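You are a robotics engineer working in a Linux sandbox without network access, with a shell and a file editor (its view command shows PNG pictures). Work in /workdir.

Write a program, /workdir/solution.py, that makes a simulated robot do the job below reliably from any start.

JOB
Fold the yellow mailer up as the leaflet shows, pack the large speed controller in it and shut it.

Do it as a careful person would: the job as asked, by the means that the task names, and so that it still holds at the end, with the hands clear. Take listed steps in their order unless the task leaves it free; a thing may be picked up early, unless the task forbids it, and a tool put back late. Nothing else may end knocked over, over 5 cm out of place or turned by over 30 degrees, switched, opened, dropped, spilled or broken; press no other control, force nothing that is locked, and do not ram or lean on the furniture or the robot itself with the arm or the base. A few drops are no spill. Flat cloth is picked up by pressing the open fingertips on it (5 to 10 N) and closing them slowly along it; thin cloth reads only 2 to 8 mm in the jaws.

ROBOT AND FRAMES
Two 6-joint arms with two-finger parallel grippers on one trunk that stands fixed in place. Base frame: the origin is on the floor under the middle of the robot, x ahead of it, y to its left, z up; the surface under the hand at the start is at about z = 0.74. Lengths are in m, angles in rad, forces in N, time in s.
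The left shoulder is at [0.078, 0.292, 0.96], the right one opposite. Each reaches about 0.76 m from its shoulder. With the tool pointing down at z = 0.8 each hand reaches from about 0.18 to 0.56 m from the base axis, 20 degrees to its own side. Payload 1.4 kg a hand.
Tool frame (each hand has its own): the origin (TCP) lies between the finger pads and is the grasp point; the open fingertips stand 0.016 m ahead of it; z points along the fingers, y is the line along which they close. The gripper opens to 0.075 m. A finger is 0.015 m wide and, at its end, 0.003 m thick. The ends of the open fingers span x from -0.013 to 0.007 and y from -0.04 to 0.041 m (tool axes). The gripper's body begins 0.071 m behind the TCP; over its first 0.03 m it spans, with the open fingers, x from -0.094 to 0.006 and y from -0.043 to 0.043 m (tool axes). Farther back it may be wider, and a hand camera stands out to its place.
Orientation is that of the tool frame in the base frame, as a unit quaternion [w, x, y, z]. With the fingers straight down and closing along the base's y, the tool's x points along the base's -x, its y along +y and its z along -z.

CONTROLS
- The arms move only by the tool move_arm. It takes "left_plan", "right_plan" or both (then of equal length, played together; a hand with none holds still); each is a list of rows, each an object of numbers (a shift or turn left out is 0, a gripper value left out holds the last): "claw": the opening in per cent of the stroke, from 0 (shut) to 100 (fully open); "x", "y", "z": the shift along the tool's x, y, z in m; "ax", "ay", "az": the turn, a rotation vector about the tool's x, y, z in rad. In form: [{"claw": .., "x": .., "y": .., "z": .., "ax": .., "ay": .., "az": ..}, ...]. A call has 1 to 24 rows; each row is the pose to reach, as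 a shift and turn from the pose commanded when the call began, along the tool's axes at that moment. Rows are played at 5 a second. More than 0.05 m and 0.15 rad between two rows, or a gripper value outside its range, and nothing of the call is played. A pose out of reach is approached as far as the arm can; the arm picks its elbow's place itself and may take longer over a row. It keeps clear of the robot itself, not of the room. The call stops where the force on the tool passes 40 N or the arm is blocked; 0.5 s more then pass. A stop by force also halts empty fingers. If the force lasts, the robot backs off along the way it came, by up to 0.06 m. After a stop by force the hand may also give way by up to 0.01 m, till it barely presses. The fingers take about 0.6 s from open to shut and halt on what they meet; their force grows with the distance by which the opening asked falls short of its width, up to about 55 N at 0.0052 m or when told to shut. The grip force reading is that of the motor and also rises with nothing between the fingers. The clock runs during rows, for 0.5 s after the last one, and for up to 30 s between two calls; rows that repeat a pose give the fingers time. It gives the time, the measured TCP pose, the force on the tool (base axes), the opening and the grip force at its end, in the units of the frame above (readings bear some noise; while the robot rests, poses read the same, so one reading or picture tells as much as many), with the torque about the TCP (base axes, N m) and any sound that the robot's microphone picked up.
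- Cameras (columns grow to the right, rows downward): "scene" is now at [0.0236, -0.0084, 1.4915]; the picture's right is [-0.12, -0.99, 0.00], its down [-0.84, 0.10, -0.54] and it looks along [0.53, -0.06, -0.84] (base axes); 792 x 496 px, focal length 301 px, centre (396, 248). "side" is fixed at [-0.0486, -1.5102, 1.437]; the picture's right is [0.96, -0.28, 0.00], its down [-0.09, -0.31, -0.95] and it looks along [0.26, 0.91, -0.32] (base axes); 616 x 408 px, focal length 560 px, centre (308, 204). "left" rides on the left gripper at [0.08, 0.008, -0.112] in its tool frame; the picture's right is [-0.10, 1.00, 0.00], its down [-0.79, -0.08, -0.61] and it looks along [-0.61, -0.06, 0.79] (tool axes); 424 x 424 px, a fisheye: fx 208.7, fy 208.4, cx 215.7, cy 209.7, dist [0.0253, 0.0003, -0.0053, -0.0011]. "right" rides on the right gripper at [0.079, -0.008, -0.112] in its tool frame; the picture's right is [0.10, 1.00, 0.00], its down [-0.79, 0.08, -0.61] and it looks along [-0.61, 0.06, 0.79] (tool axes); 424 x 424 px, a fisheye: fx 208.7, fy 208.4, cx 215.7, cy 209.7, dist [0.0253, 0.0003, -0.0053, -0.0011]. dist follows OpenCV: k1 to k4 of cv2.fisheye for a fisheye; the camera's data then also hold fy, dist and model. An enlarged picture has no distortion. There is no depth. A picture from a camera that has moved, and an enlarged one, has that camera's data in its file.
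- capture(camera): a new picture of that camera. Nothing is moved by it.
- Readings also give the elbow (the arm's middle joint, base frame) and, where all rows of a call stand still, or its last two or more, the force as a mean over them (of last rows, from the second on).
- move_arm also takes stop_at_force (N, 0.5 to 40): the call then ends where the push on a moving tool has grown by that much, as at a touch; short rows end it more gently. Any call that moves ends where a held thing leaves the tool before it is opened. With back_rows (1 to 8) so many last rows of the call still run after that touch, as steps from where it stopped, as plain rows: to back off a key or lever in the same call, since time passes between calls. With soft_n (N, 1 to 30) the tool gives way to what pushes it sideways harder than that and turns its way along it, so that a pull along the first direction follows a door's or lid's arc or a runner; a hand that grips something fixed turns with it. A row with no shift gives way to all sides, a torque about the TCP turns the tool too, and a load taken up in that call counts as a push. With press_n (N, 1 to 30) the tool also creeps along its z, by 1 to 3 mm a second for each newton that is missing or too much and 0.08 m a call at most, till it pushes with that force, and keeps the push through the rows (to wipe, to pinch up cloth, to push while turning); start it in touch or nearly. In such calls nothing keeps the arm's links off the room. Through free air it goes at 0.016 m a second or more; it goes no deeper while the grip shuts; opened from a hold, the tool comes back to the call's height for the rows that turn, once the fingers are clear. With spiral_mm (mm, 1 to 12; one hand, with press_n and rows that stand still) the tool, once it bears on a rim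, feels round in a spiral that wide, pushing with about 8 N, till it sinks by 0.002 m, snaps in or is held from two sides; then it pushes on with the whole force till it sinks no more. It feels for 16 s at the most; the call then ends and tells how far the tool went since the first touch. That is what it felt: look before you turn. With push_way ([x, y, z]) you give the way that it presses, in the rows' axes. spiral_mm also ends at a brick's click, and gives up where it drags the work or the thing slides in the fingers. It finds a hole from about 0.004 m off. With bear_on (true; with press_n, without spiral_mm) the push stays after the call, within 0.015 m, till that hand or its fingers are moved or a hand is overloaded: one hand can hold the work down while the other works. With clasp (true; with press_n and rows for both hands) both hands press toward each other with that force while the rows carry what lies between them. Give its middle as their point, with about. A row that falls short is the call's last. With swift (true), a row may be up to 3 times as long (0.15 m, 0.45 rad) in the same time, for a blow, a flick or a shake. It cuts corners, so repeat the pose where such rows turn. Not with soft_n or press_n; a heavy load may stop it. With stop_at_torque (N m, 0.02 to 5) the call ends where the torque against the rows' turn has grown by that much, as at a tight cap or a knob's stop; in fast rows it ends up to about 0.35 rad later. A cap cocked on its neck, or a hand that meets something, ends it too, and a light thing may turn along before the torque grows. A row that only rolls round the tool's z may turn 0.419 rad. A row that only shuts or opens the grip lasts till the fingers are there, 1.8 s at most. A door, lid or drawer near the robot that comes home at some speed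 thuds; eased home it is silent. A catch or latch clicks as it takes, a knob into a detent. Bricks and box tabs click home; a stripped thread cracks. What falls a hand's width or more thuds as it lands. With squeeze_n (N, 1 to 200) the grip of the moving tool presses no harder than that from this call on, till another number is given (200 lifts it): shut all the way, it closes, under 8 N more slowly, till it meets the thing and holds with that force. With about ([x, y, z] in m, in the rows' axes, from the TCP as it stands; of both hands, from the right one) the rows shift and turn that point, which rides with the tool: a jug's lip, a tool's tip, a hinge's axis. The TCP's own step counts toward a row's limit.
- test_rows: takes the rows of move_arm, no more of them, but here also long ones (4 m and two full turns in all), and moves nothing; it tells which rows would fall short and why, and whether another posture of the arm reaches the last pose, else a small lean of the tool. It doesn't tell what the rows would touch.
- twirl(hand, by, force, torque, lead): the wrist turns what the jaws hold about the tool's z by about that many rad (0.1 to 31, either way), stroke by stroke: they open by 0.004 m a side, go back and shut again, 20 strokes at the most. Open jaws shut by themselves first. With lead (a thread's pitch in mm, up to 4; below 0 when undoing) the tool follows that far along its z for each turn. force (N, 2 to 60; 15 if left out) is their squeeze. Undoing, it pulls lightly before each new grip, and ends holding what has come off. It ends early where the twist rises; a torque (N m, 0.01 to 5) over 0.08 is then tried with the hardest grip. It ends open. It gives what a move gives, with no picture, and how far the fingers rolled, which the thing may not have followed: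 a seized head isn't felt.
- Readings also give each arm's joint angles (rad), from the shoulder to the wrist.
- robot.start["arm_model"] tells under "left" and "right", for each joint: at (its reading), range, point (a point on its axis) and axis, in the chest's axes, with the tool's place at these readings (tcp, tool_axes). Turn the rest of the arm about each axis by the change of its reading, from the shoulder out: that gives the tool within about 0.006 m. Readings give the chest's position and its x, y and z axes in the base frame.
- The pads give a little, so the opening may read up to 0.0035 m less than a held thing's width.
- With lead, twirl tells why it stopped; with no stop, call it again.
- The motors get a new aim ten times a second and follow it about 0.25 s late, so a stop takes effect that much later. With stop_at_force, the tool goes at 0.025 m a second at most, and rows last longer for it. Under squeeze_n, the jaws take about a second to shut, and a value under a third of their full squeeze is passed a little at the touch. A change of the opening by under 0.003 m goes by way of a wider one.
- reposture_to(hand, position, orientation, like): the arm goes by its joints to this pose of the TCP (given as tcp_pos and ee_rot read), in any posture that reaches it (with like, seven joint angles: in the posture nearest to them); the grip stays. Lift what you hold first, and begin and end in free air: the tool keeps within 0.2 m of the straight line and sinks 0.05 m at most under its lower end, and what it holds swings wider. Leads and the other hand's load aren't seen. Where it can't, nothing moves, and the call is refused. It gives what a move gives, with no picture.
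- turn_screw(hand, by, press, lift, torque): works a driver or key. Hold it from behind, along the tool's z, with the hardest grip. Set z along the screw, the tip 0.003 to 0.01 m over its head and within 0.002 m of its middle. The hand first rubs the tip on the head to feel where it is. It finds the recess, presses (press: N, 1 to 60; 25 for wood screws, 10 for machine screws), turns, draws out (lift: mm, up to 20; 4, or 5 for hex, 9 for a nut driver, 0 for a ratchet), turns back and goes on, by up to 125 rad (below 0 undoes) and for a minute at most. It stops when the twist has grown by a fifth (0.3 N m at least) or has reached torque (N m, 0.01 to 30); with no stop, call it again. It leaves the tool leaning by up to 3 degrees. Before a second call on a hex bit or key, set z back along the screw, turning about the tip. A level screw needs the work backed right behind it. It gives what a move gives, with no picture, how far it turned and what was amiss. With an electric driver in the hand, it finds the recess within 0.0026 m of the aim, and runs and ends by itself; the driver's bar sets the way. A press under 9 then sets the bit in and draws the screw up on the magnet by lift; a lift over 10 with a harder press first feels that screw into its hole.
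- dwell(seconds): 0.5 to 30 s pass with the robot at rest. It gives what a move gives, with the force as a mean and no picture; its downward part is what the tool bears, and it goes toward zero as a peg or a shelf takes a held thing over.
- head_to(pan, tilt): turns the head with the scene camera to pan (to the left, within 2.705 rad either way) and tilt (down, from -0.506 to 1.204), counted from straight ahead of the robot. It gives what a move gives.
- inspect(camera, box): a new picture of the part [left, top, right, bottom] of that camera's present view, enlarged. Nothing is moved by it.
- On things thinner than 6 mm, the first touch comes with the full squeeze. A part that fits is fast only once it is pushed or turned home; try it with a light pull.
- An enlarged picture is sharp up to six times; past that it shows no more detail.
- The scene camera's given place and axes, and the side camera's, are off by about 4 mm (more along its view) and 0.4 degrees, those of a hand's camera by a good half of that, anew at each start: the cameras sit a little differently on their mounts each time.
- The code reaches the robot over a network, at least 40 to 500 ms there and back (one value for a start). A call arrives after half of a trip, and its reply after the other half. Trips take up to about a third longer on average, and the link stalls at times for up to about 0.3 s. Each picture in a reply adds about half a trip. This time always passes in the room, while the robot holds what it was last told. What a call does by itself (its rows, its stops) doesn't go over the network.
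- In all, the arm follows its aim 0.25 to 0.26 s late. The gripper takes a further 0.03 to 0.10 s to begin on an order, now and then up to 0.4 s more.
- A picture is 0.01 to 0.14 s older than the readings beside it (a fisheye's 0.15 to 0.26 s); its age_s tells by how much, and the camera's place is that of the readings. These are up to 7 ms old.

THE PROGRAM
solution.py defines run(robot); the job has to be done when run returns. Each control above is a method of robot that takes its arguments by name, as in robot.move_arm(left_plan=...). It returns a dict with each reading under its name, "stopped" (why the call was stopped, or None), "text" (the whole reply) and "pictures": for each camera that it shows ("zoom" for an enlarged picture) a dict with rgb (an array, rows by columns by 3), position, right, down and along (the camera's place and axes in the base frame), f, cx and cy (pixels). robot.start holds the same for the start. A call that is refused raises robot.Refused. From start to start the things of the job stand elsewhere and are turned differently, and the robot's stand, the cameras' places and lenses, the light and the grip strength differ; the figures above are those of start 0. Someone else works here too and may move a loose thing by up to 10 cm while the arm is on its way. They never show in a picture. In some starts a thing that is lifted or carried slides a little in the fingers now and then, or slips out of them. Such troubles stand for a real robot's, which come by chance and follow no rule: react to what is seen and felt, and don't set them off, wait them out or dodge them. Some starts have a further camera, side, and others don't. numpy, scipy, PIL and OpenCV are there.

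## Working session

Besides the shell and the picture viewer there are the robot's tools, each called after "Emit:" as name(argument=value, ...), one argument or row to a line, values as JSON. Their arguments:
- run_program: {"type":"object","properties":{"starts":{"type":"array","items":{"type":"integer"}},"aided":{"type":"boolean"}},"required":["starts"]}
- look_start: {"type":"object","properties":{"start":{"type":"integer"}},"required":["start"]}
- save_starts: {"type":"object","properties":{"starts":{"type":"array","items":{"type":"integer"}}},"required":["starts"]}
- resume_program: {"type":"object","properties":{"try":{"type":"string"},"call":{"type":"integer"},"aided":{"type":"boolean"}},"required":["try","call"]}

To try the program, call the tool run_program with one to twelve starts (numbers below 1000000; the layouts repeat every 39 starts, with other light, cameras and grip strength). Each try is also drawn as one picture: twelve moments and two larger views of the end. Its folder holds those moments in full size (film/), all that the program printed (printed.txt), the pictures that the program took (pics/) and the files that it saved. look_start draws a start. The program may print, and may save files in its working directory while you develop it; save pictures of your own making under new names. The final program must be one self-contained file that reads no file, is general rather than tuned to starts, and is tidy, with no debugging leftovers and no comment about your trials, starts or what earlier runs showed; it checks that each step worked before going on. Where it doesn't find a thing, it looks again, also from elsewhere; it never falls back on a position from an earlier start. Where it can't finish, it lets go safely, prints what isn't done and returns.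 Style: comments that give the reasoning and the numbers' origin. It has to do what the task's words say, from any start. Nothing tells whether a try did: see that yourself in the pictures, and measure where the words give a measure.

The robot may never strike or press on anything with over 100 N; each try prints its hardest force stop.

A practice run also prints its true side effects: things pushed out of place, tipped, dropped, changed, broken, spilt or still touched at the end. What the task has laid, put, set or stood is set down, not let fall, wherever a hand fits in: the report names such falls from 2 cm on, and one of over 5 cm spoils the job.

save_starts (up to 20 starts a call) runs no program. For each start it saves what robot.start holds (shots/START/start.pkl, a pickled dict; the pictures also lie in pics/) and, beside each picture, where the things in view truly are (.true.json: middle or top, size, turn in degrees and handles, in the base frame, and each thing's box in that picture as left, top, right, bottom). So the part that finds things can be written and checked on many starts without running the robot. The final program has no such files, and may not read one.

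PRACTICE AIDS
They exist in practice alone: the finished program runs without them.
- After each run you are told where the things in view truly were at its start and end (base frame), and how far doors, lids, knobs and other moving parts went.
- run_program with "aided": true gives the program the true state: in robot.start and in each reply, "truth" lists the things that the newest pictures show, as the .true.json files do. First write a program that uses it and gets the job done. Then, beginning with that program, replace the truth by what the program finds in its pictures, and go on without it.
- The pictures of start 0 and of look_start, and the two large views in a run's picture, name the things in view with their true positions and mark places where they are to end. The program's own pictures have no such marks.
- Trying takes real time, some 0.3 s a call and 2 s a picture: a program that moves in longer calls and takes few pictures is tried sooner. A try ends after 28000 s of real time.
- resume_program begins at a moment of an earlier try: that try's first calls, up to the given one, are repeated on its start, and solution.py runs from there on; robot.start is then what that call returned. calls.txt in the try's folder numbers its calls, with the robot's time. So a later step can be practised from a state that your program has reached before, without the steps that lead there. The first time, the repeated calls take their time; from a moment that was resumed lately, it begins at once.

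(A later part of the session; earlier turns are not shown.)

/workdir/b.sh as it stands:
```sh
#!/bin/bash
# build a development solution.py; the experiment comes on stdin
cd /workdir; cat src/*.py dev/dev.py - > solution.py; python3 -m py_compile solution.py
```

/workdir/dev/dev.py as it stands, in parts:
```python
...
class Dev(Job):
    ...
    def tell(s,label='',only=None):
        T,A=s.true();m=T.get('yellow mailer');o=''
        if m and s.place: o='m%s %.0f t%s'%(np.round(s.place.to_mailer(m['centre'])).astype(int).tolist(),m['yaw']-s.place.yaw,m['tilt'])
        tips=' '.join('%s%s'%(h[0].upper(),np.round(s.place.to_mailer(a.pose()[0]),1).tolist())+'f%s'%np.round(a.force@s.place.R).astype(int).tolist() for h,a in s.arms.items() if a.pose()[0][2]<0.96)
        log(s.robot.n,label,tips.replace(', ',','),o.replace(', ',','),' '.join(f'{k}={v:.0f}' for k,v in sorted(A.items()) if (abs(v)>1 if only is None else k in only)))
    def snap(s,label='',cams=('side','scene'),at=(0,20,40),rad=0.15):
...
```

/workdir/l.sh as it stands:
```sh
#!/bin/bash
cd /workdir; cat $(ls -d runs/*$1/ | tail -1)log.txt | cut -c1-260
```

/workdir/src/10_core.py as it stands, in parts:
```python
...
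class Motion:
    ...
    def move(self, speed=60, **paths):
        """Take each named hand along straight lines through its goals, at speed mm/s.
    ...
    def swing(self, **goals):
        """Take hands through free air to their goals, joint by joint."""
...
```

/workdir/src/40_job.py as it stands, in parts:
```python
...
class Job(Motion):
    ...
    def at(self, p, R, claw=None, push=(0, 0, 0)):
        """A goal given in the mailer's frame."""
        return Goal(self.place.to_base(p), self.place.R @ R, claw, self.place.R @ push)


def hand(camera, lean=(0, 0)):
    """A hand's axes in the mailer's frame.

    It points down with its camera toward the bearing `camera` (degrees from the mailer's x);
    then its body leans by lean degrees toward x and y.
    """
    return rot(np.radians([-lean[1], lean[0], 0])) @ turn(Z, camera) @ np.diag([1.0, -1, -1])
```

```bash
cd /workdir; cat src/10_core.py
```

```text
"""Fold the yellow roll-end mailer, pack the speed controller in it and shut it."""
import cv2
import numpy as np
from scipy.ndimage import gaussian_filter1d
from scipy.optimize import least_squares
from scipy.spatial.transform import Rotation

MM = 1e-3
TABLE = 0.74            # height of the table top, from the robot's description
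HANDS = ("left", "right")
X, Y, Z = np.eye(3)


class Failed(Exception):
    """A step that could not be done; the text says which."""


# ---------------------------------------------------------------- geometry

def unit(v):
    v = np.asarray(v, float)
    return v / (np.linalg.norm(v, axis=-1, keepdims=True) + 1e-12)


def skew(a):
    return np.array([[0, -a[2], a[1]], [a[2], 0, -a[0]], [-a[1], a[0], 0]])


def rot(vector):
    """Rotation matrix of a rotation vector."""
    return cv2.Rodrigues(np.asarray(vector, float))[0]


def rotvec(matrix):
    return Rotation.from_matrix(matrix).as_rotvec()


def turn(axis, degrees):
    return rot(np.asarray(axis) * np.radians(degrees))


def from_quaternion(q):
    return Rotation.from_quat([q[1], q[2], q[3], q[0]]).as_matrix()


def wrap(degrees):
    return (degrees + 180) % 360 - 180


# ---------------------------------------------------------------- one arm

JOINTS = [0, 1, 3, 4, 5, 6]             # the third of the seven readings is a dummy
TIP = np.array([0, 0, 16 * MM])         # the fingertips' end in the tool frame
# Joint servo stiffness (N m/rad): the wrist is much softer than the rest.
STIFFNESS = np.array([80., 80, 80, 10, 10, 10])
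# How far (rad) a joint trails its command through friction, going up and going down.
# These are typical readings; each arm refines them from its own.
TRAIL = np.array([[6., 23, 15, 24, 20, 17], [-6, -26, -22, -26, -20, -17]]) * MM
WRIST_LAG = np.array([0, 0, 0, 0.4, 0.4, 0.4])  # rows by which a joint lags behind the others
# Typical difference between a joint and its motor's reading: sag per N m of weight,
# wind-up per rad of trail, and play (rad).  Calibration adds what differs from these.
SAG = np.array([0, 1, 1, 15, 15, 15]) * MM
WIND_UP = -np.array([0.1, 0.08, 0.05, 0.15, 0.15, 0.15])
PLAY = -np.array([2.3, 0, 0, 1, 1.5, 2.5]) * MM
PLAY_TRAIL = np.array([2.5, 2.5, 2.5, 5, 5, 5]) * MM
MIN_ELBOW = 0.55        # the elbow is straight at 0.24 rad, and the arm erratic near there


class Arm:
    """Kinematics of one arm and a learnt correction from its readings to its true pose.

    Poses are those of the fingertips' end.  "Joints" without more said are free of
    wind-up and play: what the motors would read if they pushed neither way.
    """

    def __init__(self, start, name):
        self.name = name
        model = start["arm_model"][name]
        axes, origin = np.array(start["chest axes"]).T, np.array(start["chest position"])
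        self.q0 = np.array(model["at"])[JOINTS]
        self.limits = np.array(model["range"])[JOINTS] + [0.07, -0.07]  # room for the lead
        self.limits[2, 0] = MIN_ELBOW
        self.points = np.array(model["point"])[JOINTS] @ axes.T + origin
        self.axes = unit(np.array(model["axis"])[JOINTS] @ axes.T)
        self.R0 = rot(rotvec(axes @ np.array(model["tool_axes"]).T))
        self.p0 = axes @ np.array(model["tcp"]) + origin + self.R0 @ TIP
        camera = Picture(start["pictures"][name])
        self.mount = self.R0.T @ (camera.p - self.p0), self.R0.T @ camera.R
        self.reading = self.q0.copy()
        self.command = self.q0.copy()
        self.trail = TRAIL.copy()
        self.claw = 100.0
        self.width = start[name + "_width"]
        self.force = np.zeros(3)
        self.sightings = []
        self.errors = np.zeros(self.error_terms(self.q0, np.zeros(6))[2].shape[1])
        self.goal = Goal(*self.pose())

    def chain(self, q):
        """Nominal tip pose, Jacobian and joint places at the joint angles q."""
        R, t = np.eye(3), np.zeros(3)
        axes, points = np.empty((6, 3)), np.empty((6, 3))
        for i in range(6):
            axes[i], points[i] = R @ self.axes[i], R @ self.points[i] + t
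            R = R @ rot(self.axes[i] * (q[i] - self.q0[i]))
            t = points[i] - R @ self.points[i]
        p = R @ self.p0 + t
        return p, R @ self.R0, np.vstack([np.cross(axes, p - points).T, axes.T]), points

    def error_terms(self, q, trail):
        """The expected pose at readings q, and how each unknown error would shift it.

        Columns are scaled to the size that each error may have: the camera's mount (six
        columns, which move the camera alone), the joints' zeros, the arm's foot, the two
        long links, and the joints' sag, wind-up and play.
        """
        p, R, J, at = self.chain(q)
        masses = ((1.5, (at[1] + at[2]) / 2), (1.0, (at[2] + at[3]) / 2), (0.45, at[4]),
                  (0.4, at[5]), (0.7, p + R @ [-0.044, 0, -0.105]))     # kg, rough guesses
        weight = np.zeros(6)
        for link, (mass, place) in enumerate(masses, start=2):
            moments = np.cross(place - at[:link], -9.81 * mass * Z)
            weight[:link] += np.sum(moments * J[3:, :link].T, axis=1)
        play = np.tanh(trail / PLAY_TRAIL)
        shift = J @ (SAG * weight + WIND_UP * trail + PLAY * play)
        nil = np.zeros((3, 3))
        terms = np.hstack([
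            np.block([[R * 2.2 * MM, skew(R @ self.mount[0]) @ R * 0.004], [nil, R * 0.004]]),
            J * [0.015, 0.015, 0.015, 0.04, 0.04, 0.04],
            np.block([[np.eye(3) * 0.01, -skew(p - at[0]) * 0.01], [nil, np.eye(3) * 0.01]]),
            np.vstack([np.diff(at[1:4], axis=0).T * 0.005, nil[:, :2]]),
            J * weight * SAG * 0.5, J * trail * 0.05, J * play * PLAY * 0.5])
        return p + shift[:3], rot(shift[3:]) @ R, terms, J

    def true_pose(self, q, trail=np.zeros(6)):
        p, R, terms, J = self.error_terms(q, trail)
        shift = terms[:, 6:] @ self.errors[6:]
        return p + shift[:3], rot(shift[3:]) @ R, J

    def pose(self):
        """Where the fingertips are now."""
        return self.true_pose(self.reading, self.command - self.reading)[:2]

    def camera_pose(self):
        p, R, terms, _ = self.error_terms(self.reading, self.command - self.reading)
        shift = terms @ self.errors
        R = rot(shift[3:]) @ R
        return p + shift[:3] + R @ self.mount[0], R @ self.mount[1]

    def slack(self, trail):
        """By how much the joints differ from their readings at this trail."""
        return ((WIND_UP + 0.05 * self.errors[-12:-6]) * trail
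                + PLAY * (1 + 0.5 * self.errors[-6:]) * np.tanh(trail / PLAY_TRAIL))

    def joints(self):
        return self.reading + self.slack(self.command - self.reading)

    def learn(self, camera_p, camera_R):
        """Refine the errors with one measured pose of the hand's camera (ridge regression)."""
        p, R, terms, _ = self.error_terms(self.reading, self.command - self.reading)
        seen_R = camera_R @ self.mount[1].T
        miss = np.r_[camera_p - seen_R @ self.mount[0] - p, rotvec(seen_R @ R.T)]
        scale = 1 / np.repeat([0.6 * MM, 0.003], 3)     # scatter that the model leaves
        self.sightings.append((terms * scale[:, None], miss * scale))
        A, b = (np.concatenate(part) for part in zip(*self.sightings))
        self.errors = np.linalg.solve(A.T @ A + np.eye(A.shape[1]), A.T @ b)

    def solve(self, p, R, seed):
        """Joints that truly put the tips at (p, R), or None where there are none."""
        q = np.array(seed)
        for _ in range(30):
            now_p, now_R, J = self.true_pose(q)
            miss = np.r_[p - now_p, rotvec(R @ now_R.T)]
            step = np.linalg.solve(J.T @ J + 1e-6 * np.eye(6), J.T @ miss)
            q += step * min(1, 0.4 / (np.abs(step).max() + 1e-12))
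            if np.abs(miss).max() < 5e-4:
                inside = np.all(q > self.limits[:, 0]) and np.all(q < self.limits[:, 1])
                return q if inside else None
            q[2] = max(q[2], 0.35)
        return None


class Goal:
    """A pose for the fingertips, with the claw's opening (%) and a force (N) to exert."""

    def __init__(self, p, R, claw=None, push=(0, 0, 0)):
        self.p, self.R, self.claw, self.push = np.array(p, float), R, claw, np.array(push, float)

    def but(self, shift=(0, 0, 0), **changes):
        fields = dict(p=self.p + shift, R=self.R, claw=self.claw, push=self.push)
        return Goal(**{**fields, **changes})

    def toward(self, other, part):
        return Goal(self.p + part * (other.p - self.p),
                    rot(part * rotvec(other.R @ self.R.T)) @ self.R, other.claw,
                    self.push + part * (other.push - self.push))


# ---------------------------------------------------------------- both arms in motion

class Motion:
    """Plays paths of the fingertips, leading each joint by its friction."""

    def __init__(self, robot):
        self.robot = robot
        self.arms = {name: Arm(robot.start, name) for name in HANDS}
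        self.heard = ""

    def move(self, speed=60, **paths):
        """Take each named hand along straight lines through its goals, at speed mm/s.

        The paths of two hands have equally many goals and keep step.
        """
        paths = {h: [path] if isinstance(path, Goal) else path for h, path in paths.items()}
        last = {h: self.arms[h].goal for h in paths}
        seed = {h: self.arms[h].joints() for h in paths}
        tracks = {h: [] for h in paths}
        for goals in zip(*paths.values()):
            goals = dict(zip(paths, goals))
            # A turn counts as the way of a point 100 mm from the tips; rows last 0.2 s.
            rows = max(max(np.linalg.norm(g.p - last[h].p) / (0.2 * speed * MM),
                           np.linalg.norm(rotvec(g.R @ last[h].R.T)) / min(0.002 * speed, 0.12))
                       for h, g in goals.items())
            rows = max(1, int(np.ceil(rows - 0.1)))
            for h, goal in goals.items():
                for row in range(1, rows + 1):
                    between = last[h].toward(goal, row / rows)
                    seed[h] = self.arms[h].solve(between.p, between.R, seed[h])
                    if seed[h] is None:
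                        raise Failed(f"the {h} hand cannot reach {between.p.round(3)}")
                    tracks[h].append((seed[h], between))
            last = goals
        self.follow(tracks)

    def swing(self, **goals):
        """Take hands through free air to their goals, joint by joint."""
        ends = {h: self.arms[h].solve(g.p, g.R, self.arms[h].joints()) for h, g in goals.items()}
        for h, end in ends.items():
            if end is None:
                raise Failed(f"the {h} hand cannot reach {goals[h].p.round(3)}")
        now = {h: self.arms[h].joints() for h in goals}
        rows = 3 + int(max(np.linalg.norm(ends[h] - now[h]) for h in goals) / 0.16)
        parts = (1 - np.cos(np.pi * np.arange(1, rows + 1) / rows)) / 2
        self.follow({h: [(now[h] + part * (ends[h] - now[h]), goals[h]) for part in parts]
                     for h in goals})

    def follow(self, tracks):
        """Turn joint tracks into commands that allow for friction and force, and play them."""
        plans = {}
        for h, track in tracks.items():
            arm = self.arms[h]
            # A first row takes up the slack; the last step is eased out and then held.
            track = [(arm.joints(), arm.goal.but(claw=track[0][1].claw))] + track
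            track.insert(-1, (0.25 * track[-2][0] + 0.75 * track[-1][0], track[-1][1]))
            rates = np.gradient([q for q, _ in track], axis=0)
            ways = np.clip(rates / 0.0005, -1, 1)
            rates[[0, -1]] = 0
            plans[h] = []
            for (q, goal), way, rate in zip(track, ways, rates):
                lead = np.where(way > 0, arm.trail[0], -arm.trail[1]) * way
                lead += arm.chain(q)[2][:3].T @ goal.push / STIFFNESS
                plans[h].append((q + lead - arm.slack(lead) + WRIST_LAG * rate, goal.claw))
            plans[h].append(plans[h][-1])
            arm.goal = track[-1][1]
        count = len(next(iter(plans.values())))
        for part in np.array_split(np.arange(count), -(-count // 24)):
            self.play({h: [plan[i] for i in part] for h, plan in plans.items()})

    def play(self, plans, **options):
        """One call of move_arm with rows given as (commanded joints, claw)."""
        calls = {}
        for h, plan in plans.items():
            arm = self.arms[h]
            p0, R0 = arm.chain(arm.command)[:2]
            calls[h + "_plan"] = rows = []
            for q, claw in plan:
                p, R = arm.chain(q)[:2]
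                step = np.r_[R0.T @ (p - R @ TIP - p0) + TIP, rotvec(R0.T @ R)]
                rows.append(dict(zip(("x", "y", "z", "ax", "ay", "az"), map(float, step))))
                if claw is not None and claw != arm.claw:
                    rows[-1]["claw"] = arm.claw = float(claw)
                # Swift rows may turn by over 0.15 rad, which a change of lead can need.
                if np.linalg.norm(rotvec(arm.chain(arm.command)[1].T @ R)) > 0.145 or \
                        np.linalg.norm(arm.chain(arm.command)[0] - p) > 0.045:
                    options["swift"] = True
                arm.command = q
        reply = self.robot.move_arm(**calls, **options)
        self.read(reply)
        if reply["stopped"] or "out of reach" in reply["text"]:
            for h in plans:
                arm = self.arms[h]
                arm.command = arm.reading.copy()
                arm.goal = Goal(*arm.pose())
            raise Failed(reply["stopped"] or "a hand fell short")

    def read(self, reply):
        for h, arm in self.arms.items():
            # The TCP's place is given ten times finer than the joint angles: use both.
            q = np.array(reply[h + "_joint angles"])[JOINTS]
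            p, R, J, _ = arm.chain(q)
            miss = np.array(reply[h + "_tcp_pos"]) + R @ TIP - p
            arm.reading = q + J[:3].T @ np.linalg.solve(J[:3] @ J[:3].T + 0.01 * np.eye(3), miss)
            arm.width = reply[h + "_width"]
            arm.force = np.array(reply[h + "_contact_force"])
```

```bash
cd /workdir; cat src/20_vision.py src/40_job.py dev/dev.py
```

```text
# ---------------------------------------------------------------- pictures

class Picture:
    """A picture with its camera: place p, axes R (columns right, down, along) and lens."""

    def __init__(self, data):
        self.rgb = np.asarray(data["rgb"], np.float32)
        self.p = np.array(data["position"], float)
        self.R = rot(rotvec(np.column_stack([data["right"], data["down"], data["along"]])))
        self.focal = np.array([data["f"], data.get("fy", data["f"])])
        self.centre = np.array([data["cx"], data["cy"]]) - 0.5     # pixel centres are whole
        self.dist = data["dist"] if data.get("model") == "fisheye" else None
        self.size = np.array(self.rgb.shape[1::-1])

    def project(self, points, nudge=None):
        """Pixels of base-frame points; nudge shifts and turns the camera first."""
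        p, R = (self.p, self.R) if nudge is None else (self.p + nudge[:3], rot(nudge[3:]) @ self.R)
        local = (np.asarray(points) - p) @ R
        across, depth = local[..., :2], local[..., 2:]
        if self.dist is None:
            return self.centre + self.focal * across / np.maximum(depth, 1e-3)
        radius = np.linalg.norm(across, axis=-1, keepdims=True) + 1e-12
        angle = np.arctan2(radius, depth)
        bent = angle * np.polyval([*self.dist[::-1], 1], np.minimum(angle, 1.4) ** 2)
        return self.centre + self.focal * across * bent / radius

    def on_plane(self, pixels, height):
        """Where the rays of a pinhole picture's pixels meet a level plane."""
        flat = (np.asarray(pixels, float) - self.centre) / self.focal
        rays = np.concatenate([flat, np.ones_like(flat[..., :1])], axis=-1) @ self.R.T
        return self.p + rays * (height - self.p[2]) / rays[..., 2:]

    def sample(self, pixels, image=None):
        """Colours at a grid of pixels; black outside the picture."""
        return cv2.remap(self.rgb if image is None else image, pixels.astype(np.float32), None,
                         cv2.INTER_LINEAR)

    def nudge(self, nudge):
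        self.p, self.R = self.p + nudge[:3], rot(nudge[3:]) @ self.R


def is_yellow(rgb):
    """Card is far poorer in blue than the beige table, under any of the room's lights."""
    r, g, b = np.moveaxis(rgb, -1, 0)
    return (g - b > 0.33 * r) & (g > 0.55 * r) & (g < 1.02 * r) & (r > 35)


# ---------------------------------------------------------------- the flat blank

# The mailer's frame: origin on the table under the middle of its floor, x toward its right
# wall, y toward the lid, z up; in mm.  Half of the outline, measured on an enlarged picture.
CARD = 3.0
HALF_OUTLINE = [
    (0, -93.7), (5.3, -95), (9.3, -99), (10.7, -104.4), (80, -104.4), (80, -102.8),
    (102.5, -100.8), (126.9, -86.9), (126.9, -58.7), (123.2, -55), (80, -55), (80, -51.5),
    (83.3, -51.5), (89, -52.9), (136.3, -52.9), (136.3, -48.6), (143.1, -48.6), (193.7, -45.7),
    (193.7, -10.5), (196.2, -8.5), (196.2, 8.5), (193.7, 10.5), (193.7, 45.7), (143.1, 48.6),
    (136.3, 48.6), (136.3, 52.9), (89, 52.9), (83.3, 51.5), (80, 51.5), (80, 55), (123.2, 55),
    (126.9, 58.7), (126.9, 86.9), (102.5, 100.8), (80, 102.8), (80, 104.4), (72.4, 104.4),
    (72.4, 108), (80, 109), (87, 112.3), (94, 117.6), (101.5, 125.8), (109.3, 136.9),
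    (115.8, 149.3), (115.8, 182.5), (72.4, 198), (72.4, 204.3), (67.3, 204.3), (67.3, 229.5),
    (65.5, 238), (60.7, 245.3), (53.8, 249.9), (45.2, 251.5)]
OUTLINE = np.array(HALF_OUTLINE + [(-x, y) for x, y in HALF_OUTLINE[:0:-1]], np.float32)


class Place:
    """Where the mailer's floor lies on the table: base-frame x, y (m) and turn (degrees)."""

    def __init__(self, x, y, yaw):
        self.x, self.y, self.yaw = x, y, yaw
        self.origin, self.R = np.array([x, y, TABLE]), turn(Z, yaw)

    def to_base(self, points):
        return np.asarray(points) * MM @ self.R.T + self.origin

    def to_mailer(self, points):
        return (np.asarray(points) - self.origin) @ self.R / MM


def outline_samples():
    """Points on the flat blank's upper edge that border on open table, and their normals."""
    points, normals = [], []
    for a, b in zip(OUTLINE, np.roll(OUTLINE, -1, axis=0)):
        length, along = np.linalg.norm(b - a), unit(b - a)
        out = np.array([along[1], -along[0]])
        for s in np.linspace(2.5, length - 2.5, int(length / 3)) if length > 6 else ():
            p = a + s * along
            on_tab = abs(p[0]) > 190 and abs(p[1]) < 13
            if not on_tab and all(cv2.pointPolygonTest(OUTLINE, tuple(p + out * d), False) < 0
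                                  for d in (1, 3, 6, 9)):
                points.append([*p, CARD])
                normals.append([*out, 0])
    return np.array(points), np.array(normals)


RIM_POINTS, RIM_NORMALS = outline_samples()


def top_view(picture, cell, height=TABLE):
    """The table seen from above: rows run along the base's x, columns along its y."""
    xs, ys = np.arange(-0.1, 1.0, cell), np.arange(-0.7, 0.8, cell)
    grid = np.stack([*np.meshgrid(xs, ys, indexing="ij"), np.full((len(xs), len(ys)), height)], -1)
    return picture.sample(picture.project(grid)), grid


def search_blank(picture):
    """Best match of the blank's outline with the yellow on the table, and its share."""
    cell, half = 5, 60
    view, grid = top_view(picture, cell * MM)
    yellow = is_yellow(view).astype(np.float32)
    best = (-1, None)
    for yaw in range(-180, 180, 3):
        shape = np.zeros((2 * half + 1,) * 2, np.uint8)
        corners = OUTLINE @ turn(Z, yaw)[:2, :2].T / cell + half
        cv2.fillPoly(shape, [np.round(corners[:, ::-1] * 16).astype(np.int32)], 1, shift=4)
        # Yellow counts for a match inside the outline, and against it just outside.
        pattern = 2 * shape.astype(np.float32) - cv2.dilate(shape, np.ones((9, 9), np.uint8))
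        _, score, _, (col, row) = cv2.minMaxLoc(cv2.matchTemplate(yellow, pattern, cv2.TM_CCORR))
        if score / shape.sum() > best[0]:
            best = score / shape.sum(), Place(*grid[row + half, col + half, :2], yaw)
    return best


def find_rim(picture, place, reach):
    """Look across the expected outline, reach pixels each way, for yellow giving way to table.

    Gives which samples were found, their pixels and the directions looked along.
    """
    pixels = picture.project(place.to_base(RIM_POINTS))
    along = picture.project(place.to_base(RIM_POINTS + 0.1 * np.cross(Z, RIM_NORMALS))) - pixels
    out = unit(np.column_stack([-along[:, 1], along[:, 0]]))
    steps = np.arange(-reach - 4, reach + 4.1, 0.5)
    r, g, b = np.moveaxis(picture.sample(pixels[:, None] + steps[:, None] * out[:, None]), -1, 0)
    beige = (r[:, -1] > 60) & (g[:, -1] - b[:, -1] < 0.3 * r[:, -1])
    if beige.sum() < 10:
        return np.zeros(len(pixels), bool), pixels, out
    # This mix of green and blue is nil on the table and on anything dark.
    yellow = g - np.median(g[beige, -1] / (b[beige, -1] + 1)) * b
    share = yellow / (r + 8)
    drop = -gaussian_filter1d(yellow, 2, axis=1, order=1)
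    fits = ((np.roll(share, 7, 1) > 0.22) & (np.roll(share, -7, 1) < 0.15)
            & (np.roll(r, -7, 1) > 0.5 * np.roll(r, 7, 1)))
    at = 8 + (drop * fits)[:, 8:-8].argmax(axis=1)
    rows = np.arange(len(at))
    before, peak, after = (drop[rows, at + i] for i in (-1, 0, 1))
    found = fits[rows, at] & (peak > 1.5) & (peak >= before) & (peak >= after)
    fine = np.clip(0.5 * (before - after) / (before - 2 * peak + after - 1e-9), -1, 1)
    return found, pixels + (steps[at] + 0.5 * fine)[:, None] * out, out


def fit_camera(picture, place, reaches):
    """Correct a hand camera's pose from the flat blank; gives how many samples agree."""
    points = place.to_base(RIM_POINTS)
    for reach in reaches:
        found, pixels, out = find_rim(picture, place, reach)

        def misses(nudge):
            off = np.sum((picture.project(points, nudge) - pixels) * out, axis=1)[found]
            return np.r_[off, nudge * reach * [5, 5, 5, 1, 1, 1]]
        fit = least_squares(misses, np.zeros(6), loss="cauchy", f_scale=reach / 8)
        picture.nudge(fit.x)
    return int(np.sum(np.abs(fit.fun[:-6]) < 0.7))


def fit_blank(picture, place, reaches, free_camera=False):
    """Refine the flat blank's place in a scene picture; gives it and the share that agrees.

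    With free_camera, the blank's known size and shape also correct the camera's pose, within
    its stated error of 4 mm and 0.4 degrees.
    """
    doubt = np.repeat([5 * MM, 0.007], 3) * free_camera
    given = picture.p, picture.R
    x = np.r_[place.x, place.y, place.yaw, np.zeros(6)]
    for reach in reaches:
        found, pixels, out = find_rim(picture, place, reach)
        picture.p, picture.R = given

        def misses(x):
            seen = picture.project(Place(*x[:3]).to_base(RIM_POINTS), x[3:] * doubt)
            return np.r_[np.sum((seen - pixels) * out, axis=1)[found], np.tile(x[3:] * 0.1, 25)]
        fit = least_squares(misses, x, loss="cauchy", f_scale=max(reach / 8, 0.5), x_scale="jac")
        x, place = fit.x, Place(*fit.x[:3])
        picture.nudge(x[3:] * doubt)
    return place, np.sum(np.abs(fit.fun[:-150]) < 1) / len(found)


# ---------------------------------------------------------------- the job

DOWN = np.diag([-1.0, 1, -1])       # fingers straight down, closing along the base's y
SIDE = {"left": -1, "right": 1}     # the sign of the mailer's x on each hand's side


class Job(Motion):
    def __init__(self, robot):
        super().__init__(robot)
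        self.scene = Picture(robot.start["pictures"]["scene"])
        self.scene_error = np.zeros(6)
        self.place = None

    def look(self, points, margin=6):
        """An enlarged scene picture that holds these base-frame points."""
        pixels = self.scene.project(points)
        low = np.clip(pixels.min(axis=0) - margin, 0, self.scene.size - 20)
        high = np.clip(pixels.max(axis=0) + margin, low + 20, self.scene.size)
        reply = self.robot.inspect(camera="scene", box=[int(v) for v in (*low, *high)])
        picture = Picture(reply["pictures"]["zoom"])
        picture.nudge(self.scene_error)
        return picture

    def hand_picture(self, hand):
        picture = Picture(self.robot.capture(camera=hand)["pictures"][hand])
        picture.p, picture.R = self.arms[hand].camera_pose()
        return picture

    def park(self, *hands):
        self.swing(**{h: Goal([0.25, -0.38 * SIDE[h], 0.98], DOWN, 0) for h in hands or HANDS})

    def find_blank(self):
        self.scene = Picture(self.robot.capture(camera="scene")["pictures"]["scene"])
        share, place = search_blank(self.scene)
        picture = self.look(place.to_base(RIM_POINTS), 12)
        p, R = picture.p, picture.R
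        self.place, share2 = fit_blank(picture, place, (30, 15, 6, 3), free_camera=True)
        self.scene_error = np.r_[picture.p - p, rotvec(picture.R @ R.T)]
        log("blank", share, share2, vars(self.place)["origin"], self.place.yaw, self.scene_error*1000)

    def calibrate(self):
        views = [(0, 60, 130, 0, 0, 20), (30, 20, 110, 35, 0, 70), (-20, 80, 90, 10, -20, 0),
                 (60, 0, 90, 40, 10, 30), (0, 30, 80, 0, 10, 90), (80, 60, 90, 20, -25, 50),
                 (20, 60, 80, 30, 0, -20), (0, 20, 70, 10, 0, 40)]
        for h in HANDS:
            s, arm = SIDE[h], self.arms[h]
            for i, (out, ahead, up, roll, pitch, yaw) in enumerate(views):
                goal = Goal(self.place.origin + np.array([ahead, -s * out, up]) * MM,
                            turn(X, s * roll) @ turn(Y, pitch) @ turn(Z, s * yaw) @ DOWN)
                if arm.solve(goal.p, goal.R, arm.joints()) is None:
                    continue
                self.swing(**{h: goal})
                self.sight(h, first=i < 2)
            self.park(h)

    def sight(self, h, first=False):
        arm = self.arms[h]
        picture = self.hand_picture(h)
        p, R = picture.p, picture.R
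        tip = R.T @ (arm.pose()[0] - p)
        count = fit_camera(picture, self.place, (25, 14, 7, 3, 3) if first else (10, 5, 3, 3))
        log("sight", h, count, "tip miss", (picture.p + picture.R @ tip - arm.pose()[0]) * 1000)
        if count > 100:
            arm.learn(picture.p, picture.R)

    def at(self, p, R, claw=None, push=(0, 0, 0)):
        """A goal given in the mailer's frame."""
        return Goal(self.place.to_base(p), self.place.R @ R, claw, self.place.R @ push)


def hand(camera, lean=(0, 0)):
    """A hand's axes in the mailer's frame.

    It points down with its camera toward the bearing `camera` (degrees from the mailer's x);
    then its body leans by lean degrees toward x and y.
    """
    return rot(np.radians([-lean[1], lean[0], 0])) @ turn(Z, camera) @ np.diag([1.0, -1, -1])

# ================= development only
import pickle, json, os, time, traceback
np.set_printoptions(precision=1, suppress=True, linewidth=200)
_LOG=None
def log(*a):
    global _LOG
    if _LOG is None: _LOG=open('log.txt','a')
    print(*[round(float(x),3) if isinstance(x,(float,np.floating)) else x for x in a],file=_LOG,flush=True)
SHORT={'front wall':'F','back wall':'B','lid':'lid','tuck flap':'flap'}
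for s_ in('left','right'):
    for a_,b_ in {'outer wall':'O','wall top':'T','inner wall':'I','front ear':'fe','back ear':'be','lid wing':'w'}.items(): SHORT[s_+' '+a_]=s_[0]+b_
class Spy:
    def __init__(s,robot,n=0):
        s.r=robot;s.start=robot.start;s.Refused=robot.Refused;s.n=n;s.truth=robot.start.get('truth');s.clock=0;s.last=None
    def __getattr__(s,name):
        f=getattr(s.r,name)
        def g(**k):
            r=f(**k);s.n+=1
            if r.get('truth'): s.truth=r['truth']
            s.clock=r.get('clock',s.clock)
            if name in('move_arm','dwell'):
                s.last=r
                ex=[l for l in r['text'].split('\n') if not l.startswith(('clock','left_','right_','chest','head','left joints','right joints'))]
                if ex: log('  !!',s.n,ex)
            return r
        return g
class Dev(Job):
    rec=None
    def __init__(s,robot):
        super().__init__(Spy(robot));s.rec=[]
    def save(s,name):
        d={k:v for k,v in vars(s).items() if k not in('robot','rec')}
        def plain(o):
            if type(o).__module__==Job.__module__: return ('__obj__',type(o).__name__,plain(vars(o)))
            if isinstance(o,dict): return {k:plain(v) for k,v in o.items()}
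            if isinstance(o,list): return [plain(v) for v in o]
            return o
        pickle.dump((s.robot.n,plain(d)),open(f'ck_{name}.pkl','wb'));log('CHECKPOINT',name,'call',s.robot.n,'t',s.robot.clock)
    @classmethod
    def load(cls,robot,path):
        n,d=pickle.load(open('/workdir/runs/'+path,'rb'))
        def back(o):
            if isinstance(o,tuple) and len(o)==3 and isinstance(o[0],str) and o[0]=='__obj__':
                x=object.__new__(globals()[o[1]]);vars(x).update(back(o[2]));return x
            if isinstance(o,dict): return {k:back(v) for k,v in o.items()}
            if isinstance(o,list): return [back(v) for v in o]
            return o
        s=object.__new__(cls);vars(s).update(back(d));s.robot=Spy(robot,n);s.rec=[];return s
    def true(s):
        T={t['name']:t for t in s.robot.truth or []}
        A={SHORT[n[14:]]:t['now'] for n,t in T.items() if 'now' in t and n[14:] in SHORT}
        return T,A
    def tell(s,label='',only=None):
        T,A=s.true();m=T.get('yellow mailer');o=''
        if m and s.place: o='m%s %.0f t%s'%(np.round(s.place.to_mailer(m['centre'])).astype(int).tolist(),m['yaw']-s.place.yaw,m['tilt'])
        tips=' '.join('%s%s'%(h[0].upper(),np.round(s.place.to_mailer(a.pose()[0]),1).tolist())+'f%s'%np.round(a.force@s.place.R).astype(int).tolist() for h,a in s.arms.items() if a.pose()[0][2]<0.96)
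        log(s.robot.n,label,tips.replace(', ',','),o.replace(', ',','),' '.join(f'{k}={v:.0f}' for k,v in sorted(A.items()) if (abs(v)>1 if only is None else k in only)))
    def snap(s,label='',cams=('side','scene'),at=(0,20,40),rad=0.15):
        p=s.place.to_base(at);ims=[]
        for c in cams:
            if c in HANDS: im=s.robot.capture(camera=c)['pictures'][c]['rgb']
            else:
                if c=='side' and not hasattr(s,'sidecam'): s.sidecam=Picture(s.robot.capture(camera='side')['pictures']['side'])
                cam=s.scene if c=='scene' else s.sidecam
                u,v=cam.project(p);r=rad*cam.focal[0]/((p-cam.p)@cam.R[:,2]);W,H=cam.size
                im=s.robot.inspect(camera=c,box=[int(max(0,u-r)),int(max(0,v-r*.66)),int(min(W,u+r)),int(min(H,v+r*.66))])['pictures']['zoom']['rgb']
            ims.append(cv2.resize(np.asarray(im),None,fx=400/im.shape[0],fy=400/im.shape[0],interpolation=cv2.INTER_AREA))
        im=np.ascontiguousarray((255*(np.hstack(ims)[...,::-1]/255.)**.75).astype('u1'));cv2.putText(im,f'{s.robot.n} {label}',(5,25),0,.9,(255,255,0),2)
        cv2.imwrite(f'snap_{s.robot.n:04d}.jpg',im);s.tell('snap '+label)
    def follow(s,tracks,*a,**k):
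        before={h:s.arms[h].joints() for h in tracks}
        super().follow(tracks,*a,**k)
        for h,t in tracks.items():
            a=s.arms[h];s.rec.append(dict(h=h,n=s.robot.n,before=before[h],track=np.array([q for q,_ in t]),joints=a.joints(),reading=a.reading,command=a.command,force=a.force,push=a.goal.push,err=a.pose()[0]-a.goal.p))
def run(robot):
    j=Dev.load(robot,RESUME) if RESUME else Dev(robot)
    try: experiment(j)
    except Exception: log(traceback.format_exc());print(traceback.format_exc()[-300:])
    pickle.dump(j.rec,open('rec.pkl','wb'))
RESUME=None
```

View /workdir/start0/pics/000_scene.png

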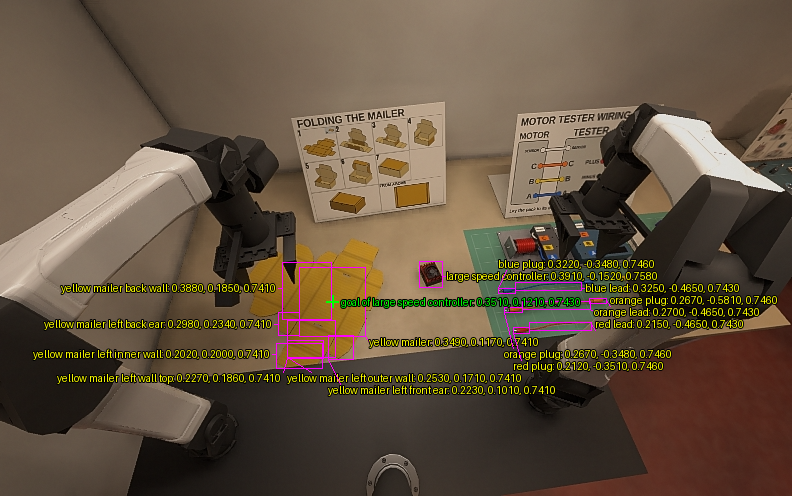

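```bash
cd /workdir; ls view exp runs; cat runs/009_start28/log.txt | cut -c1-220; sed -n '/^def experiment/,$p' solution.py; sed -n 25,45p runs/009_start28/calls.txt | cut -c1-200
```

```text
exp:
base0.py
cal6.pkl
kin.py
vis0.py

runs:
003_start0
004_start15
005_start15
006_start15
006_start28
006_start32
007_start15
008_start15
009_start28

view:
a.png
b.png
c.png
blank 0.973 0.983 [0.4 0.1 0.7] -69.996 [ 0.  -0.  -5.4  2.3 -0.   0. ]
sight left 315 tip miss [0.1 5.9 8.6]
sight left 260 tip miss [ 2.4 -1.9 -1.4]
sight left 253 tip miss [2.4 0.1 0.5]
sight left 324 tip miss [ 1.4 -1.7 -0. ]
sight left 262 tip miss [0.6 0.2 0.1]
sight left 307 tip miss [-0.1 -0.6  0.8]
sight left 250 tip miss [-0.1  0.5  0.2]
sight left 283 tip miss [-0.3 -0.1 -0.5]
sight right 345 tip miss [  5.1 -13.8  -7.7]
sight right 318 tip miss [-0.7  3.3  2.6]
sight right 308 tip miss [ 1.9  1.  -1.3]
sight right 304 tip miss [-3.3 -0.9 -0. ]
CHECKPOINT cal call 29 t 53.8
32  L[2.2,46.5,4.5]f[-2,-4,5] m[0,2,1] -0 t0 
33  L[-8.4,47.5,5.3]f[-4,-1,6] m[-29,-2,1] 15 t0 
[386.   78.3 740. ] -75.128 1.0
CHECKPOINT placed call 37 t 70.8
43 snap down L[-52.6,10.4,7.6]f[-1,-1,18] R[55.8,-115.9,4.1]f[2,-2,8] m[1,2,1] 0 t0 
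44  L[-52.6,10.4,7.6]f[-2,-1,19] R[56.7,-116.8,3.5]f[2,-8,10] m[1,2,1] 0 t0 
47 snap push L[-52.0,12.2,7.9]f[-2,-2,18] R[57.2,-101.9,3.2]f[2,-6,2] m[1,7,1] 3 t0 
48 5 L[-51.8,12.2,7.9]f[-2,-1,19] R[53.2,-94.7,12.0]f[0,-1,-3] m[1,8,1] 3 t0 
49 10 L[-51.9,12.3,7.9]f[-1,-1,19] R[48.4,-86.0,18.4]f[-1,-1,-3] m[1,8,1] 3 t0 
50 20 L[-51.8,12.2,7.9]f[-1,-2,19] R[51.9,-86.1,25.2]f[0,0,-2] m[1,8,1] 3 t0 
51 30 L[-51.8,12.2,7.9]f[-1,-1,19] R[55.1,-85.9,29.8]f[1,-1,-3] m[1,8,1] 3 t0 
52 40 L[-51.8,12.2,7.9]f[-1,-1,18] R[58.9,-84.5,34.7]f[0,-1,-2] m[1,8,1] 3 t0 
54 snap up L[-51.8,12.2,7.9]f[-1,-1,18] R[58.9,-84.5,34.7]f[0,-1,-2] m[1,8,1] 3 t0 
57 snap off L[-51.8,12.2,7.8]f[-2,-1,19] R[55.3,-124.0,29.8]f[-2,3,-1] m[1,8,1] 3 t0 
58  L[-51.8,12.2,7.8]f[-2,-1,19] R[55.3,-124.0,29.8]f[-2,3,-1] m[1,8,1] 3 t0 
CHECKPOINT f call 58 t 100.5
def experiment(j):
    j.park();j.find_blank();j.calibrate();j.save('cal')
    R=hand(250)
    j.swing(left=j.at((0,45,50),R,100))
    j.move(40,left=j.at((0,45,4),R));j.move(left=j.at((0,45,3),R,push=(0,0,-5)));j.tell()
    j.place=Place(0.39,0.05,-90)
    j.move(40,left=j.at((0,45,3),R,push=(0,0,-5)));j.tell()
    j.move(left=j.at((0,45,50),R));j.park('left')
    j.place,sh=fit_blank(j.look(j.place.to_base(RIM_POINTS),30),search_blank(Picture(j.robot.capture(camera='scene')['pictures']['scene']))[1],(30,15,6,3));log(j.place.origin*1000,j.place.yaw,sh)
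    j.save('placed')
    RL=hand(200,(-30,0));RR=hand(0,(10,-25))
    j.swing(left=j.at((-55,10,50),RL,0),right=j.at((55,-116,50),RR))
    j.move(40,left=j.at((-55,10,5),RL),right=j.at((55,-116,6),RR))
    j.move(20,left=j.at((-55,10,4),RL,push=(0,0,-12)),right=j.at((55,-116,0),RR,push=(0,0,-1)))
    j.snap('down',('side','right'),at=(55,-90,10),rad=.08)
    j.move(20,right=j.at((55,-106,0),RR,push=(0,0,-1)));j.tell()
    j.move(20,right=j.at((55,-105,1),RR,push=(0,4,0)));j.snap('push',('side','right'),at=(55,-90,10),rad=.08)
    for a in (5,10,20,30,40):
        c,s=np.cos(np.radians(a)),np.sin(np.radians(a))
        j.move(20,right=j.at((55,-51.5-53.5*c,1+53.5*s),RR,push=(0,4*c,-4*s)));j.tell(a)
    j.snap('up',('side','right'),at=(55,-90,10),rad=.08)
    j.move(30,right=j.at((55,-125,30),RR));j.snap('off',('side','right'),at=(55,-90,10),rad=.08)
    j.robot.dwell(seconds=5);j.tell()
    j.save('f')
25 45.3 s move_arm
26 45.4 s capture
27 48.8 s move_arm
28 48.9 s capture
29 53.8 s move_arm
30 57.4 s move_arm
31 59.8 s move_arm
32 61.2 s move_arm
33 64.8 s move_arm
34 66.8 s move_arm
35 70.8 s move_arm
36 70.8 s inspect
37 71.0 s capture
38 75.6 s move_arm
39 78.0 s move_arm
40 79.6 s move_arm
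41 79.7 s capture
42 79.8 s inspect
43 79.9 s capture
44 81.7 s move_arm
45 83.1 s move_arm
```

```bash
cd /workdir; ls runs/003_start0 runs/003_start0/pics | head -60; ls pics | head
```

```text
runs/003_start0:
calls.txt
film
film.png
pics
printed.txt
solution.py

runs/003_start0/pics:
000_left.json
000_left.png
000_right.json
000_right.png
000_scene.json
000_scene.png
000_side.json
000_side.png
001_zoom.json
001_zoom.png
002_zoom.json
002_zoom.png
003_zoom.json
003_zoom.png
004_zoom.json
004_zoom.png
005_zoom.json
005_zoom.png
006_zoom.json
006_zoom.png
```

```bash
cd /workdir; cat runs/003_start0/solution.py | head -40; cat tools/show.py tools/montage.py
```

```text
import numpy as np, json
def run(robot):
    s=robot.start
    print(json.dumps(s.get('truth')))
    robot.inspect(camera='scene',box=[285,95,455,228])
    robot.inspect(camera='scene',box=[290,115,375,165])
    robot.inspect(camera='scene',box=[365,110,450,160])
    robot.inspect(camera='scene',box=[295,150,380,200])
    robot.inspect(camera='scene',box=[365,145,450,215])
    r=robot.inspect(camera='scene',box=[240,235,400,375])
    print(json.dumps(r.get('truth')))
    print(r['text'])
    print({k:(v if k!='rgb' else v.shape) for k,v in r['pictures']['zoom'].items()})
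import sys,glob,cv2,numpy as np,os
# usage: show.py [run-suffix] [first] [last] ; montage of snap_*.jpg
a=sys.argv[1:]
d=sorted(glob.glob('/workdir/runs/*'+(a[0] if a and a[0]!='.' else '')+'/'))[-1]
fs=sorted(glob.glob(d+'snap_*.jpg'))
if len(a)>1: fs=[f for f in fs if int(a[1])<=int(f[-8:-4])<=int(a[2])]
ims=[cv2.imread(f) for f in fs];w=max(i.shape[1] for i in ims)
W=int(os.environ.get('W',1500));cols=int(os.environ.get('C',max(1,round((len(ims)*400/w*1.5)**.5))));rows=-(-len(ims)//cols)
M=np.zeros((400*rows,w*cols,3),'u1')
for i,im in enumerate(ims): M[i//cols*400:i//cols*400+400,i%cols*w:i%cols*w+im.shape[1]]=im
k=min(1,W/M.shape[1]);cv2.imwrite('/workdir/view/a.png',cv2.resize(M,None,fx=k,fy=k,interpolation=cv2.INTER_AREA));print(d,len(ims))
import sys
from PIL import Image, ImageDraw
def montage(files,out,cols=3,crop=None,scale=1,labels=None):
    ims=[]
    for i,f in enumerate(files):
        im=Image.open(f).convert('RGB') if isinstance(f,str) else Image.fromarray(f)
        if crop: im=im.crop(crop)
        if scale!=1: im=im.resize((int(im.width*scale),int(im.height*scale)),Image.LANCZOS)
        ImageDraw.Draw(im).text((3,3),labels[i] if labels else (f[-30:] if isinstance(f,str) else str(i)),fill=(0,255,255))
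        ims.append(im)
    w=max(i.width for i in ims);h=max(i.height for i in ims)
    rows=(len(ims)+cols-1)//cols
    M=Image.new('RGB',(w*cols,h*rows))
    for i,im in enumerate(ims): M.paste(im,((i%cols)*w,(i//cols)*h))
    M.save(out)
```

View /workdir/runs/003_start0/pics/001_zoom.png

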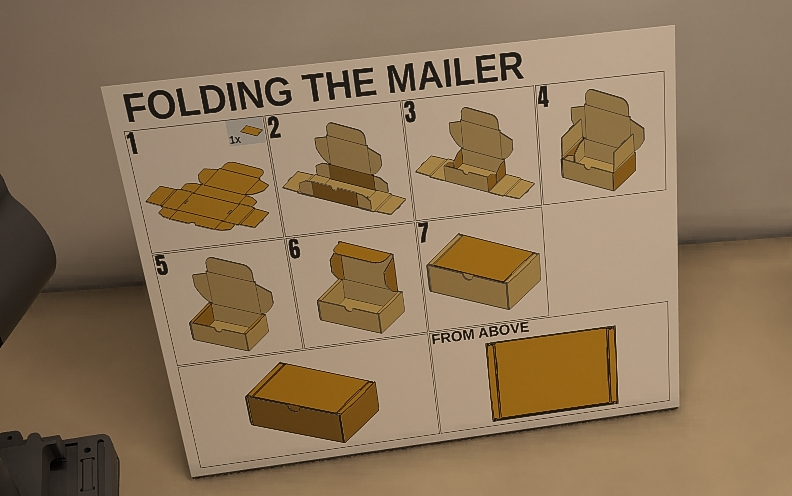

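```bash
cd /workdir; ./b.sh <<'E'
RESUME='009_start28/ck_placed.pkl'
def experiment(j):
    RL=hand(270,(-20,0));RR=hand(270,(20,0))
    j.swing(left=j.at((30,25,50),RL,0),right=j.at((205,25,50),RR))
    j.move(40,left=j.at((30,25,6),RL),right=j.at((205,25,6),RR))
    j.move(20,left=j.at((30,25,5),RL,push=(0,0,-12)),right=j.at((205,25,2.5),RR,push=(0,0,-1)));j.tell()
    j.move(20,right=j.at((196,25,2.5),RR,push=(0,0,-1)));j.tell()
    j.move(20,right=j.at((196,25,2.5),RR,push=(-4,0,-1)));j.snap('push',('side','right'),at=(150,0,10),rad=.12)
    for a in (3,6,10,20,30,40):
        c,s=np.cos(np.radians(a)),np.sin(np.radians(a))
        j.move(20,right=j.at((83.3+112*c,25,2.5+112*s),RR,push=(-3*c,0,-3*s)));j.tell(a)
        if a in(10,40): j.snap('up',('side','right'),at=(150,0,10),rad=.12)
    j.move(30,right=j.at((215,25,80),RR));j.snap('off',('side','right'),at=(150,0,10),rad=.12)
E
```

```text
(no output)
```

Emit:
resume_program(
  try="009_start28",
  call=37,
  aided=true,
)

```text
start 28: the program ran to its end; ended at 97 s after 21 calls; force stops 0; side effects: return box is still touched; picture: runs/010_start28/film.png
truly, at the start (base frame, m): yellow mailer middle [0.406, 0.127, 0.741], turned -70.0 degrees; large speed controller middle [0.524, -0.156, 0.758], turned 98.0 degrees; yellow mailer inside top [0.41, 0.128, 0.743], turned -70.0 degrees; blue plug middle [0.372, -0.531, 0.746], turned -180.0 degrees; orange plug middle [0.317, -0.531, 0.746], turned -180.0 degrees; blue lead middle [0.375, -0.415, 0.743]; orange lead middle [0.32, -0.415, 0.743]; red plug middle [0.262, -0.529, 0.746], turned -180.0 degrees; red lead middle [0.265, -0.415, 0.743]; yellow mailer left front ear middle [0.299, 0.197, 0.741], turned to -0.0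 degrees (shut 90.0, open 0.0); yellow mailer left outer wall middle [0.369, 0.23, 0.741], turned to -0.0 degrees (shut 90.0, open 0.0); yellow mailer front wall middle [0.333, 0.1, 0.741], turned to 0.0 degrees (shut 90.0, open 0.0); blue plug middle [0.372, -0.298, 0.746], turned 0.0 degrees; yellow mailer left wall top middle [0.359, 0.258, 0.741], turned to -0.0 degrees (shut 90.0, open 0.0); orange plug middle [0.317, -0.298, 0.746], turned 0.0 degrees; yellow mailer left inner wall middle [0.349, 0.285, 0.741], turned to -0.0 degrees (shut 90.0, open 0.0)
truly, at the end (base frame, m): yellow mailer middle [0.388, 0.079, 0.741], turned -75.0 degrees; large speed controller middle [0.503, -0.226, 0.758], turned 91.0 degrees; yellow mailer inside top [0.392, 0.08, 0.743], turned -75.0 degrees; yellow mailer back wall middle [0.464, 0.098, 0.741], turned to 0.0 degrees (shut 90.0, open 0.0); yellow mailer right outer wall middle [0.416, -0.028, 0.742], turned to 0.1 degrees (shut 90.0, open 0.0); yellow mailer right back ear middle [0.488, -0.001, 0.742], turned to 0.0 degrees (shut 90.0, open 0.0); yellow mailer right inner wall middle [0.431, -0.085, 0.742], turned to -0.0 degrees (shut 90.0, open 0.0); yellow mailer front wall middle [0.313, 0.059, 0.742], turned to 0.1 degrees (shut 90.0, open 0.0); yellow mailer right wall top middle [0.424, -0.057, 0.742], turned to 0.1 degrees (shut 90.0, open 0.0); yellow mailer right front ear middle [0.34, -0.04, 0.742], turned to 0.0 degrees (shut 90.0, open 0.0); yellow mailer lid middle [0.537, 0.118, 0.742], turned to -0.0 degrees (shut 90.0, open 0.0); yellow mailer left back ear middle [0.436, 0.197, 0.742], turned to 0.2 degrees (shut 90.0, open 0.0); yellow mailer left outer wall middle [0.36, 0.185, 0.741], turned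 to 0.0 degrees (shut 90.0, open 0.0); yellow mailer right lid wing middle [0.561, 0.03, 0.742], turned to 0.0 degrees (shut 90.0, open 0.0); yellow mailer left front ear middle [0.288, 0.158, 0.742], turned to 0.0 degrees (shut 90.0, open 0.0); yellow mailer left wall top middle [0.352, 0.214, 0.742], turned to -0.0 degrees (shut 90.0, open 0.0)
truly, parts that move: yellow mailer left front ear turns from 90 (shut) to 0 (open) degrees: -0 at the start, -0 to -0 on the way, 0 at the end; yellow mailer left outer wall turns from 90 (shut) to 0 (open) degrees: -0 at the start, -0 to -0 on the way, 0 at the end; yellow mailer front wall turns from 90 (shut) to 0 (open) degrees: 0 at the start, 0 to 0.1 on the way, 0.1 at the end; yellow mailer left wall top turns from 90 (shut) to 0 (open) degrees: -0 at the start, -0 to -0 on the way, -0 at the end; yellow mailer left inner wall turns from 90 (shut) to 0 (open) degrees: -0 at the start, -0 to -0 on the way, -0 at the end; yellow mailer back wall turns from 90 (shut) to 0 (open) degrees: -0 at the start, -0 to -0 on the way, 0 at the end; yellow mailer right back ear turns from 90 (shut) to 0 (open) degrees: 0 at the start, 0 to 0 on the way, 0 at the end; yellow mailer lid turns from 90 (shut) to 0 (open) degrees: -0 at the start, -0 to -0 on the way, -0 at the end
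```

```bash
cd /workdir; ./l.sh; python3 tools/show.py
```

```text
40  L[31.8,25.3,5.8]f[-1,-3,13] R[205.3,26.3,2.3]f[1,-7,3] m[1,2,1] 0 t0 
41  L[31.8,25.2,5.8]f[-1,-2,13] R[198.0,27.2,2.5]f[1,2,2] m[1,2,1] 0 t0 
45 snap push L[31.8,25.3,5.8]f[-2,-1,14] R[196.5,27.0,2.3]f[4,5,-1] m[1,2,1] 0 t0 
46 3 L[31.8,25.2,5.8]f[-1,-2,13] R[196.8,20.0,3.7]f[3,-1,-2] m[0,2,1] 0 t0 
47 6 L[31.8,25.3,5.8]f[-1,-2,13] R[179.0,19.9,10.4]f[0,0,-3] m[0,2,1] 0 t0 
48 10 L[31.8,25.3,5.8]f[0,-1,13] R[178.1,19.2,19.9]f[1,0,-3] m[0,2,1] 0 t0 
50 snap up L[31.8,25.3,5.8]f[0,-1,13] R[178.1,19.2,19.9]f[1,0,-3] m[0,2,1] 0 t0 
51 20 L[31.9,25.3,5.8]f[-1,-4,14] R[175.3,16.8,32.8]f[0,0,-3] m[0,2,1] 0 t0 
52 30 L[31.8,25.2,5.8]f[-1,-2,13] R[166.4,17.8,50.8]f[1,0,-3] m[0,2,1] 0 t0 
53 40 L[31.8,25.2,5.8]f[-1,-2,12] R[156.4,17.4,67.9]f[0,2,-2] m[0,2,1] 0 t0 
55 snap up L[31.8,25.2,5.8]f[-1,-2,12] R[156.4,17.4,67.9]f[0,2,-2] m[0,2,1] 0 t0 
58 snap off L[31.8,25.2,5.8]f[0,-3,13] R[211.0,22.6,76.1]f[-1,-2,-1] m[0,2,1] 0 t0 
/workdir/runs/010_start28/ 4
```

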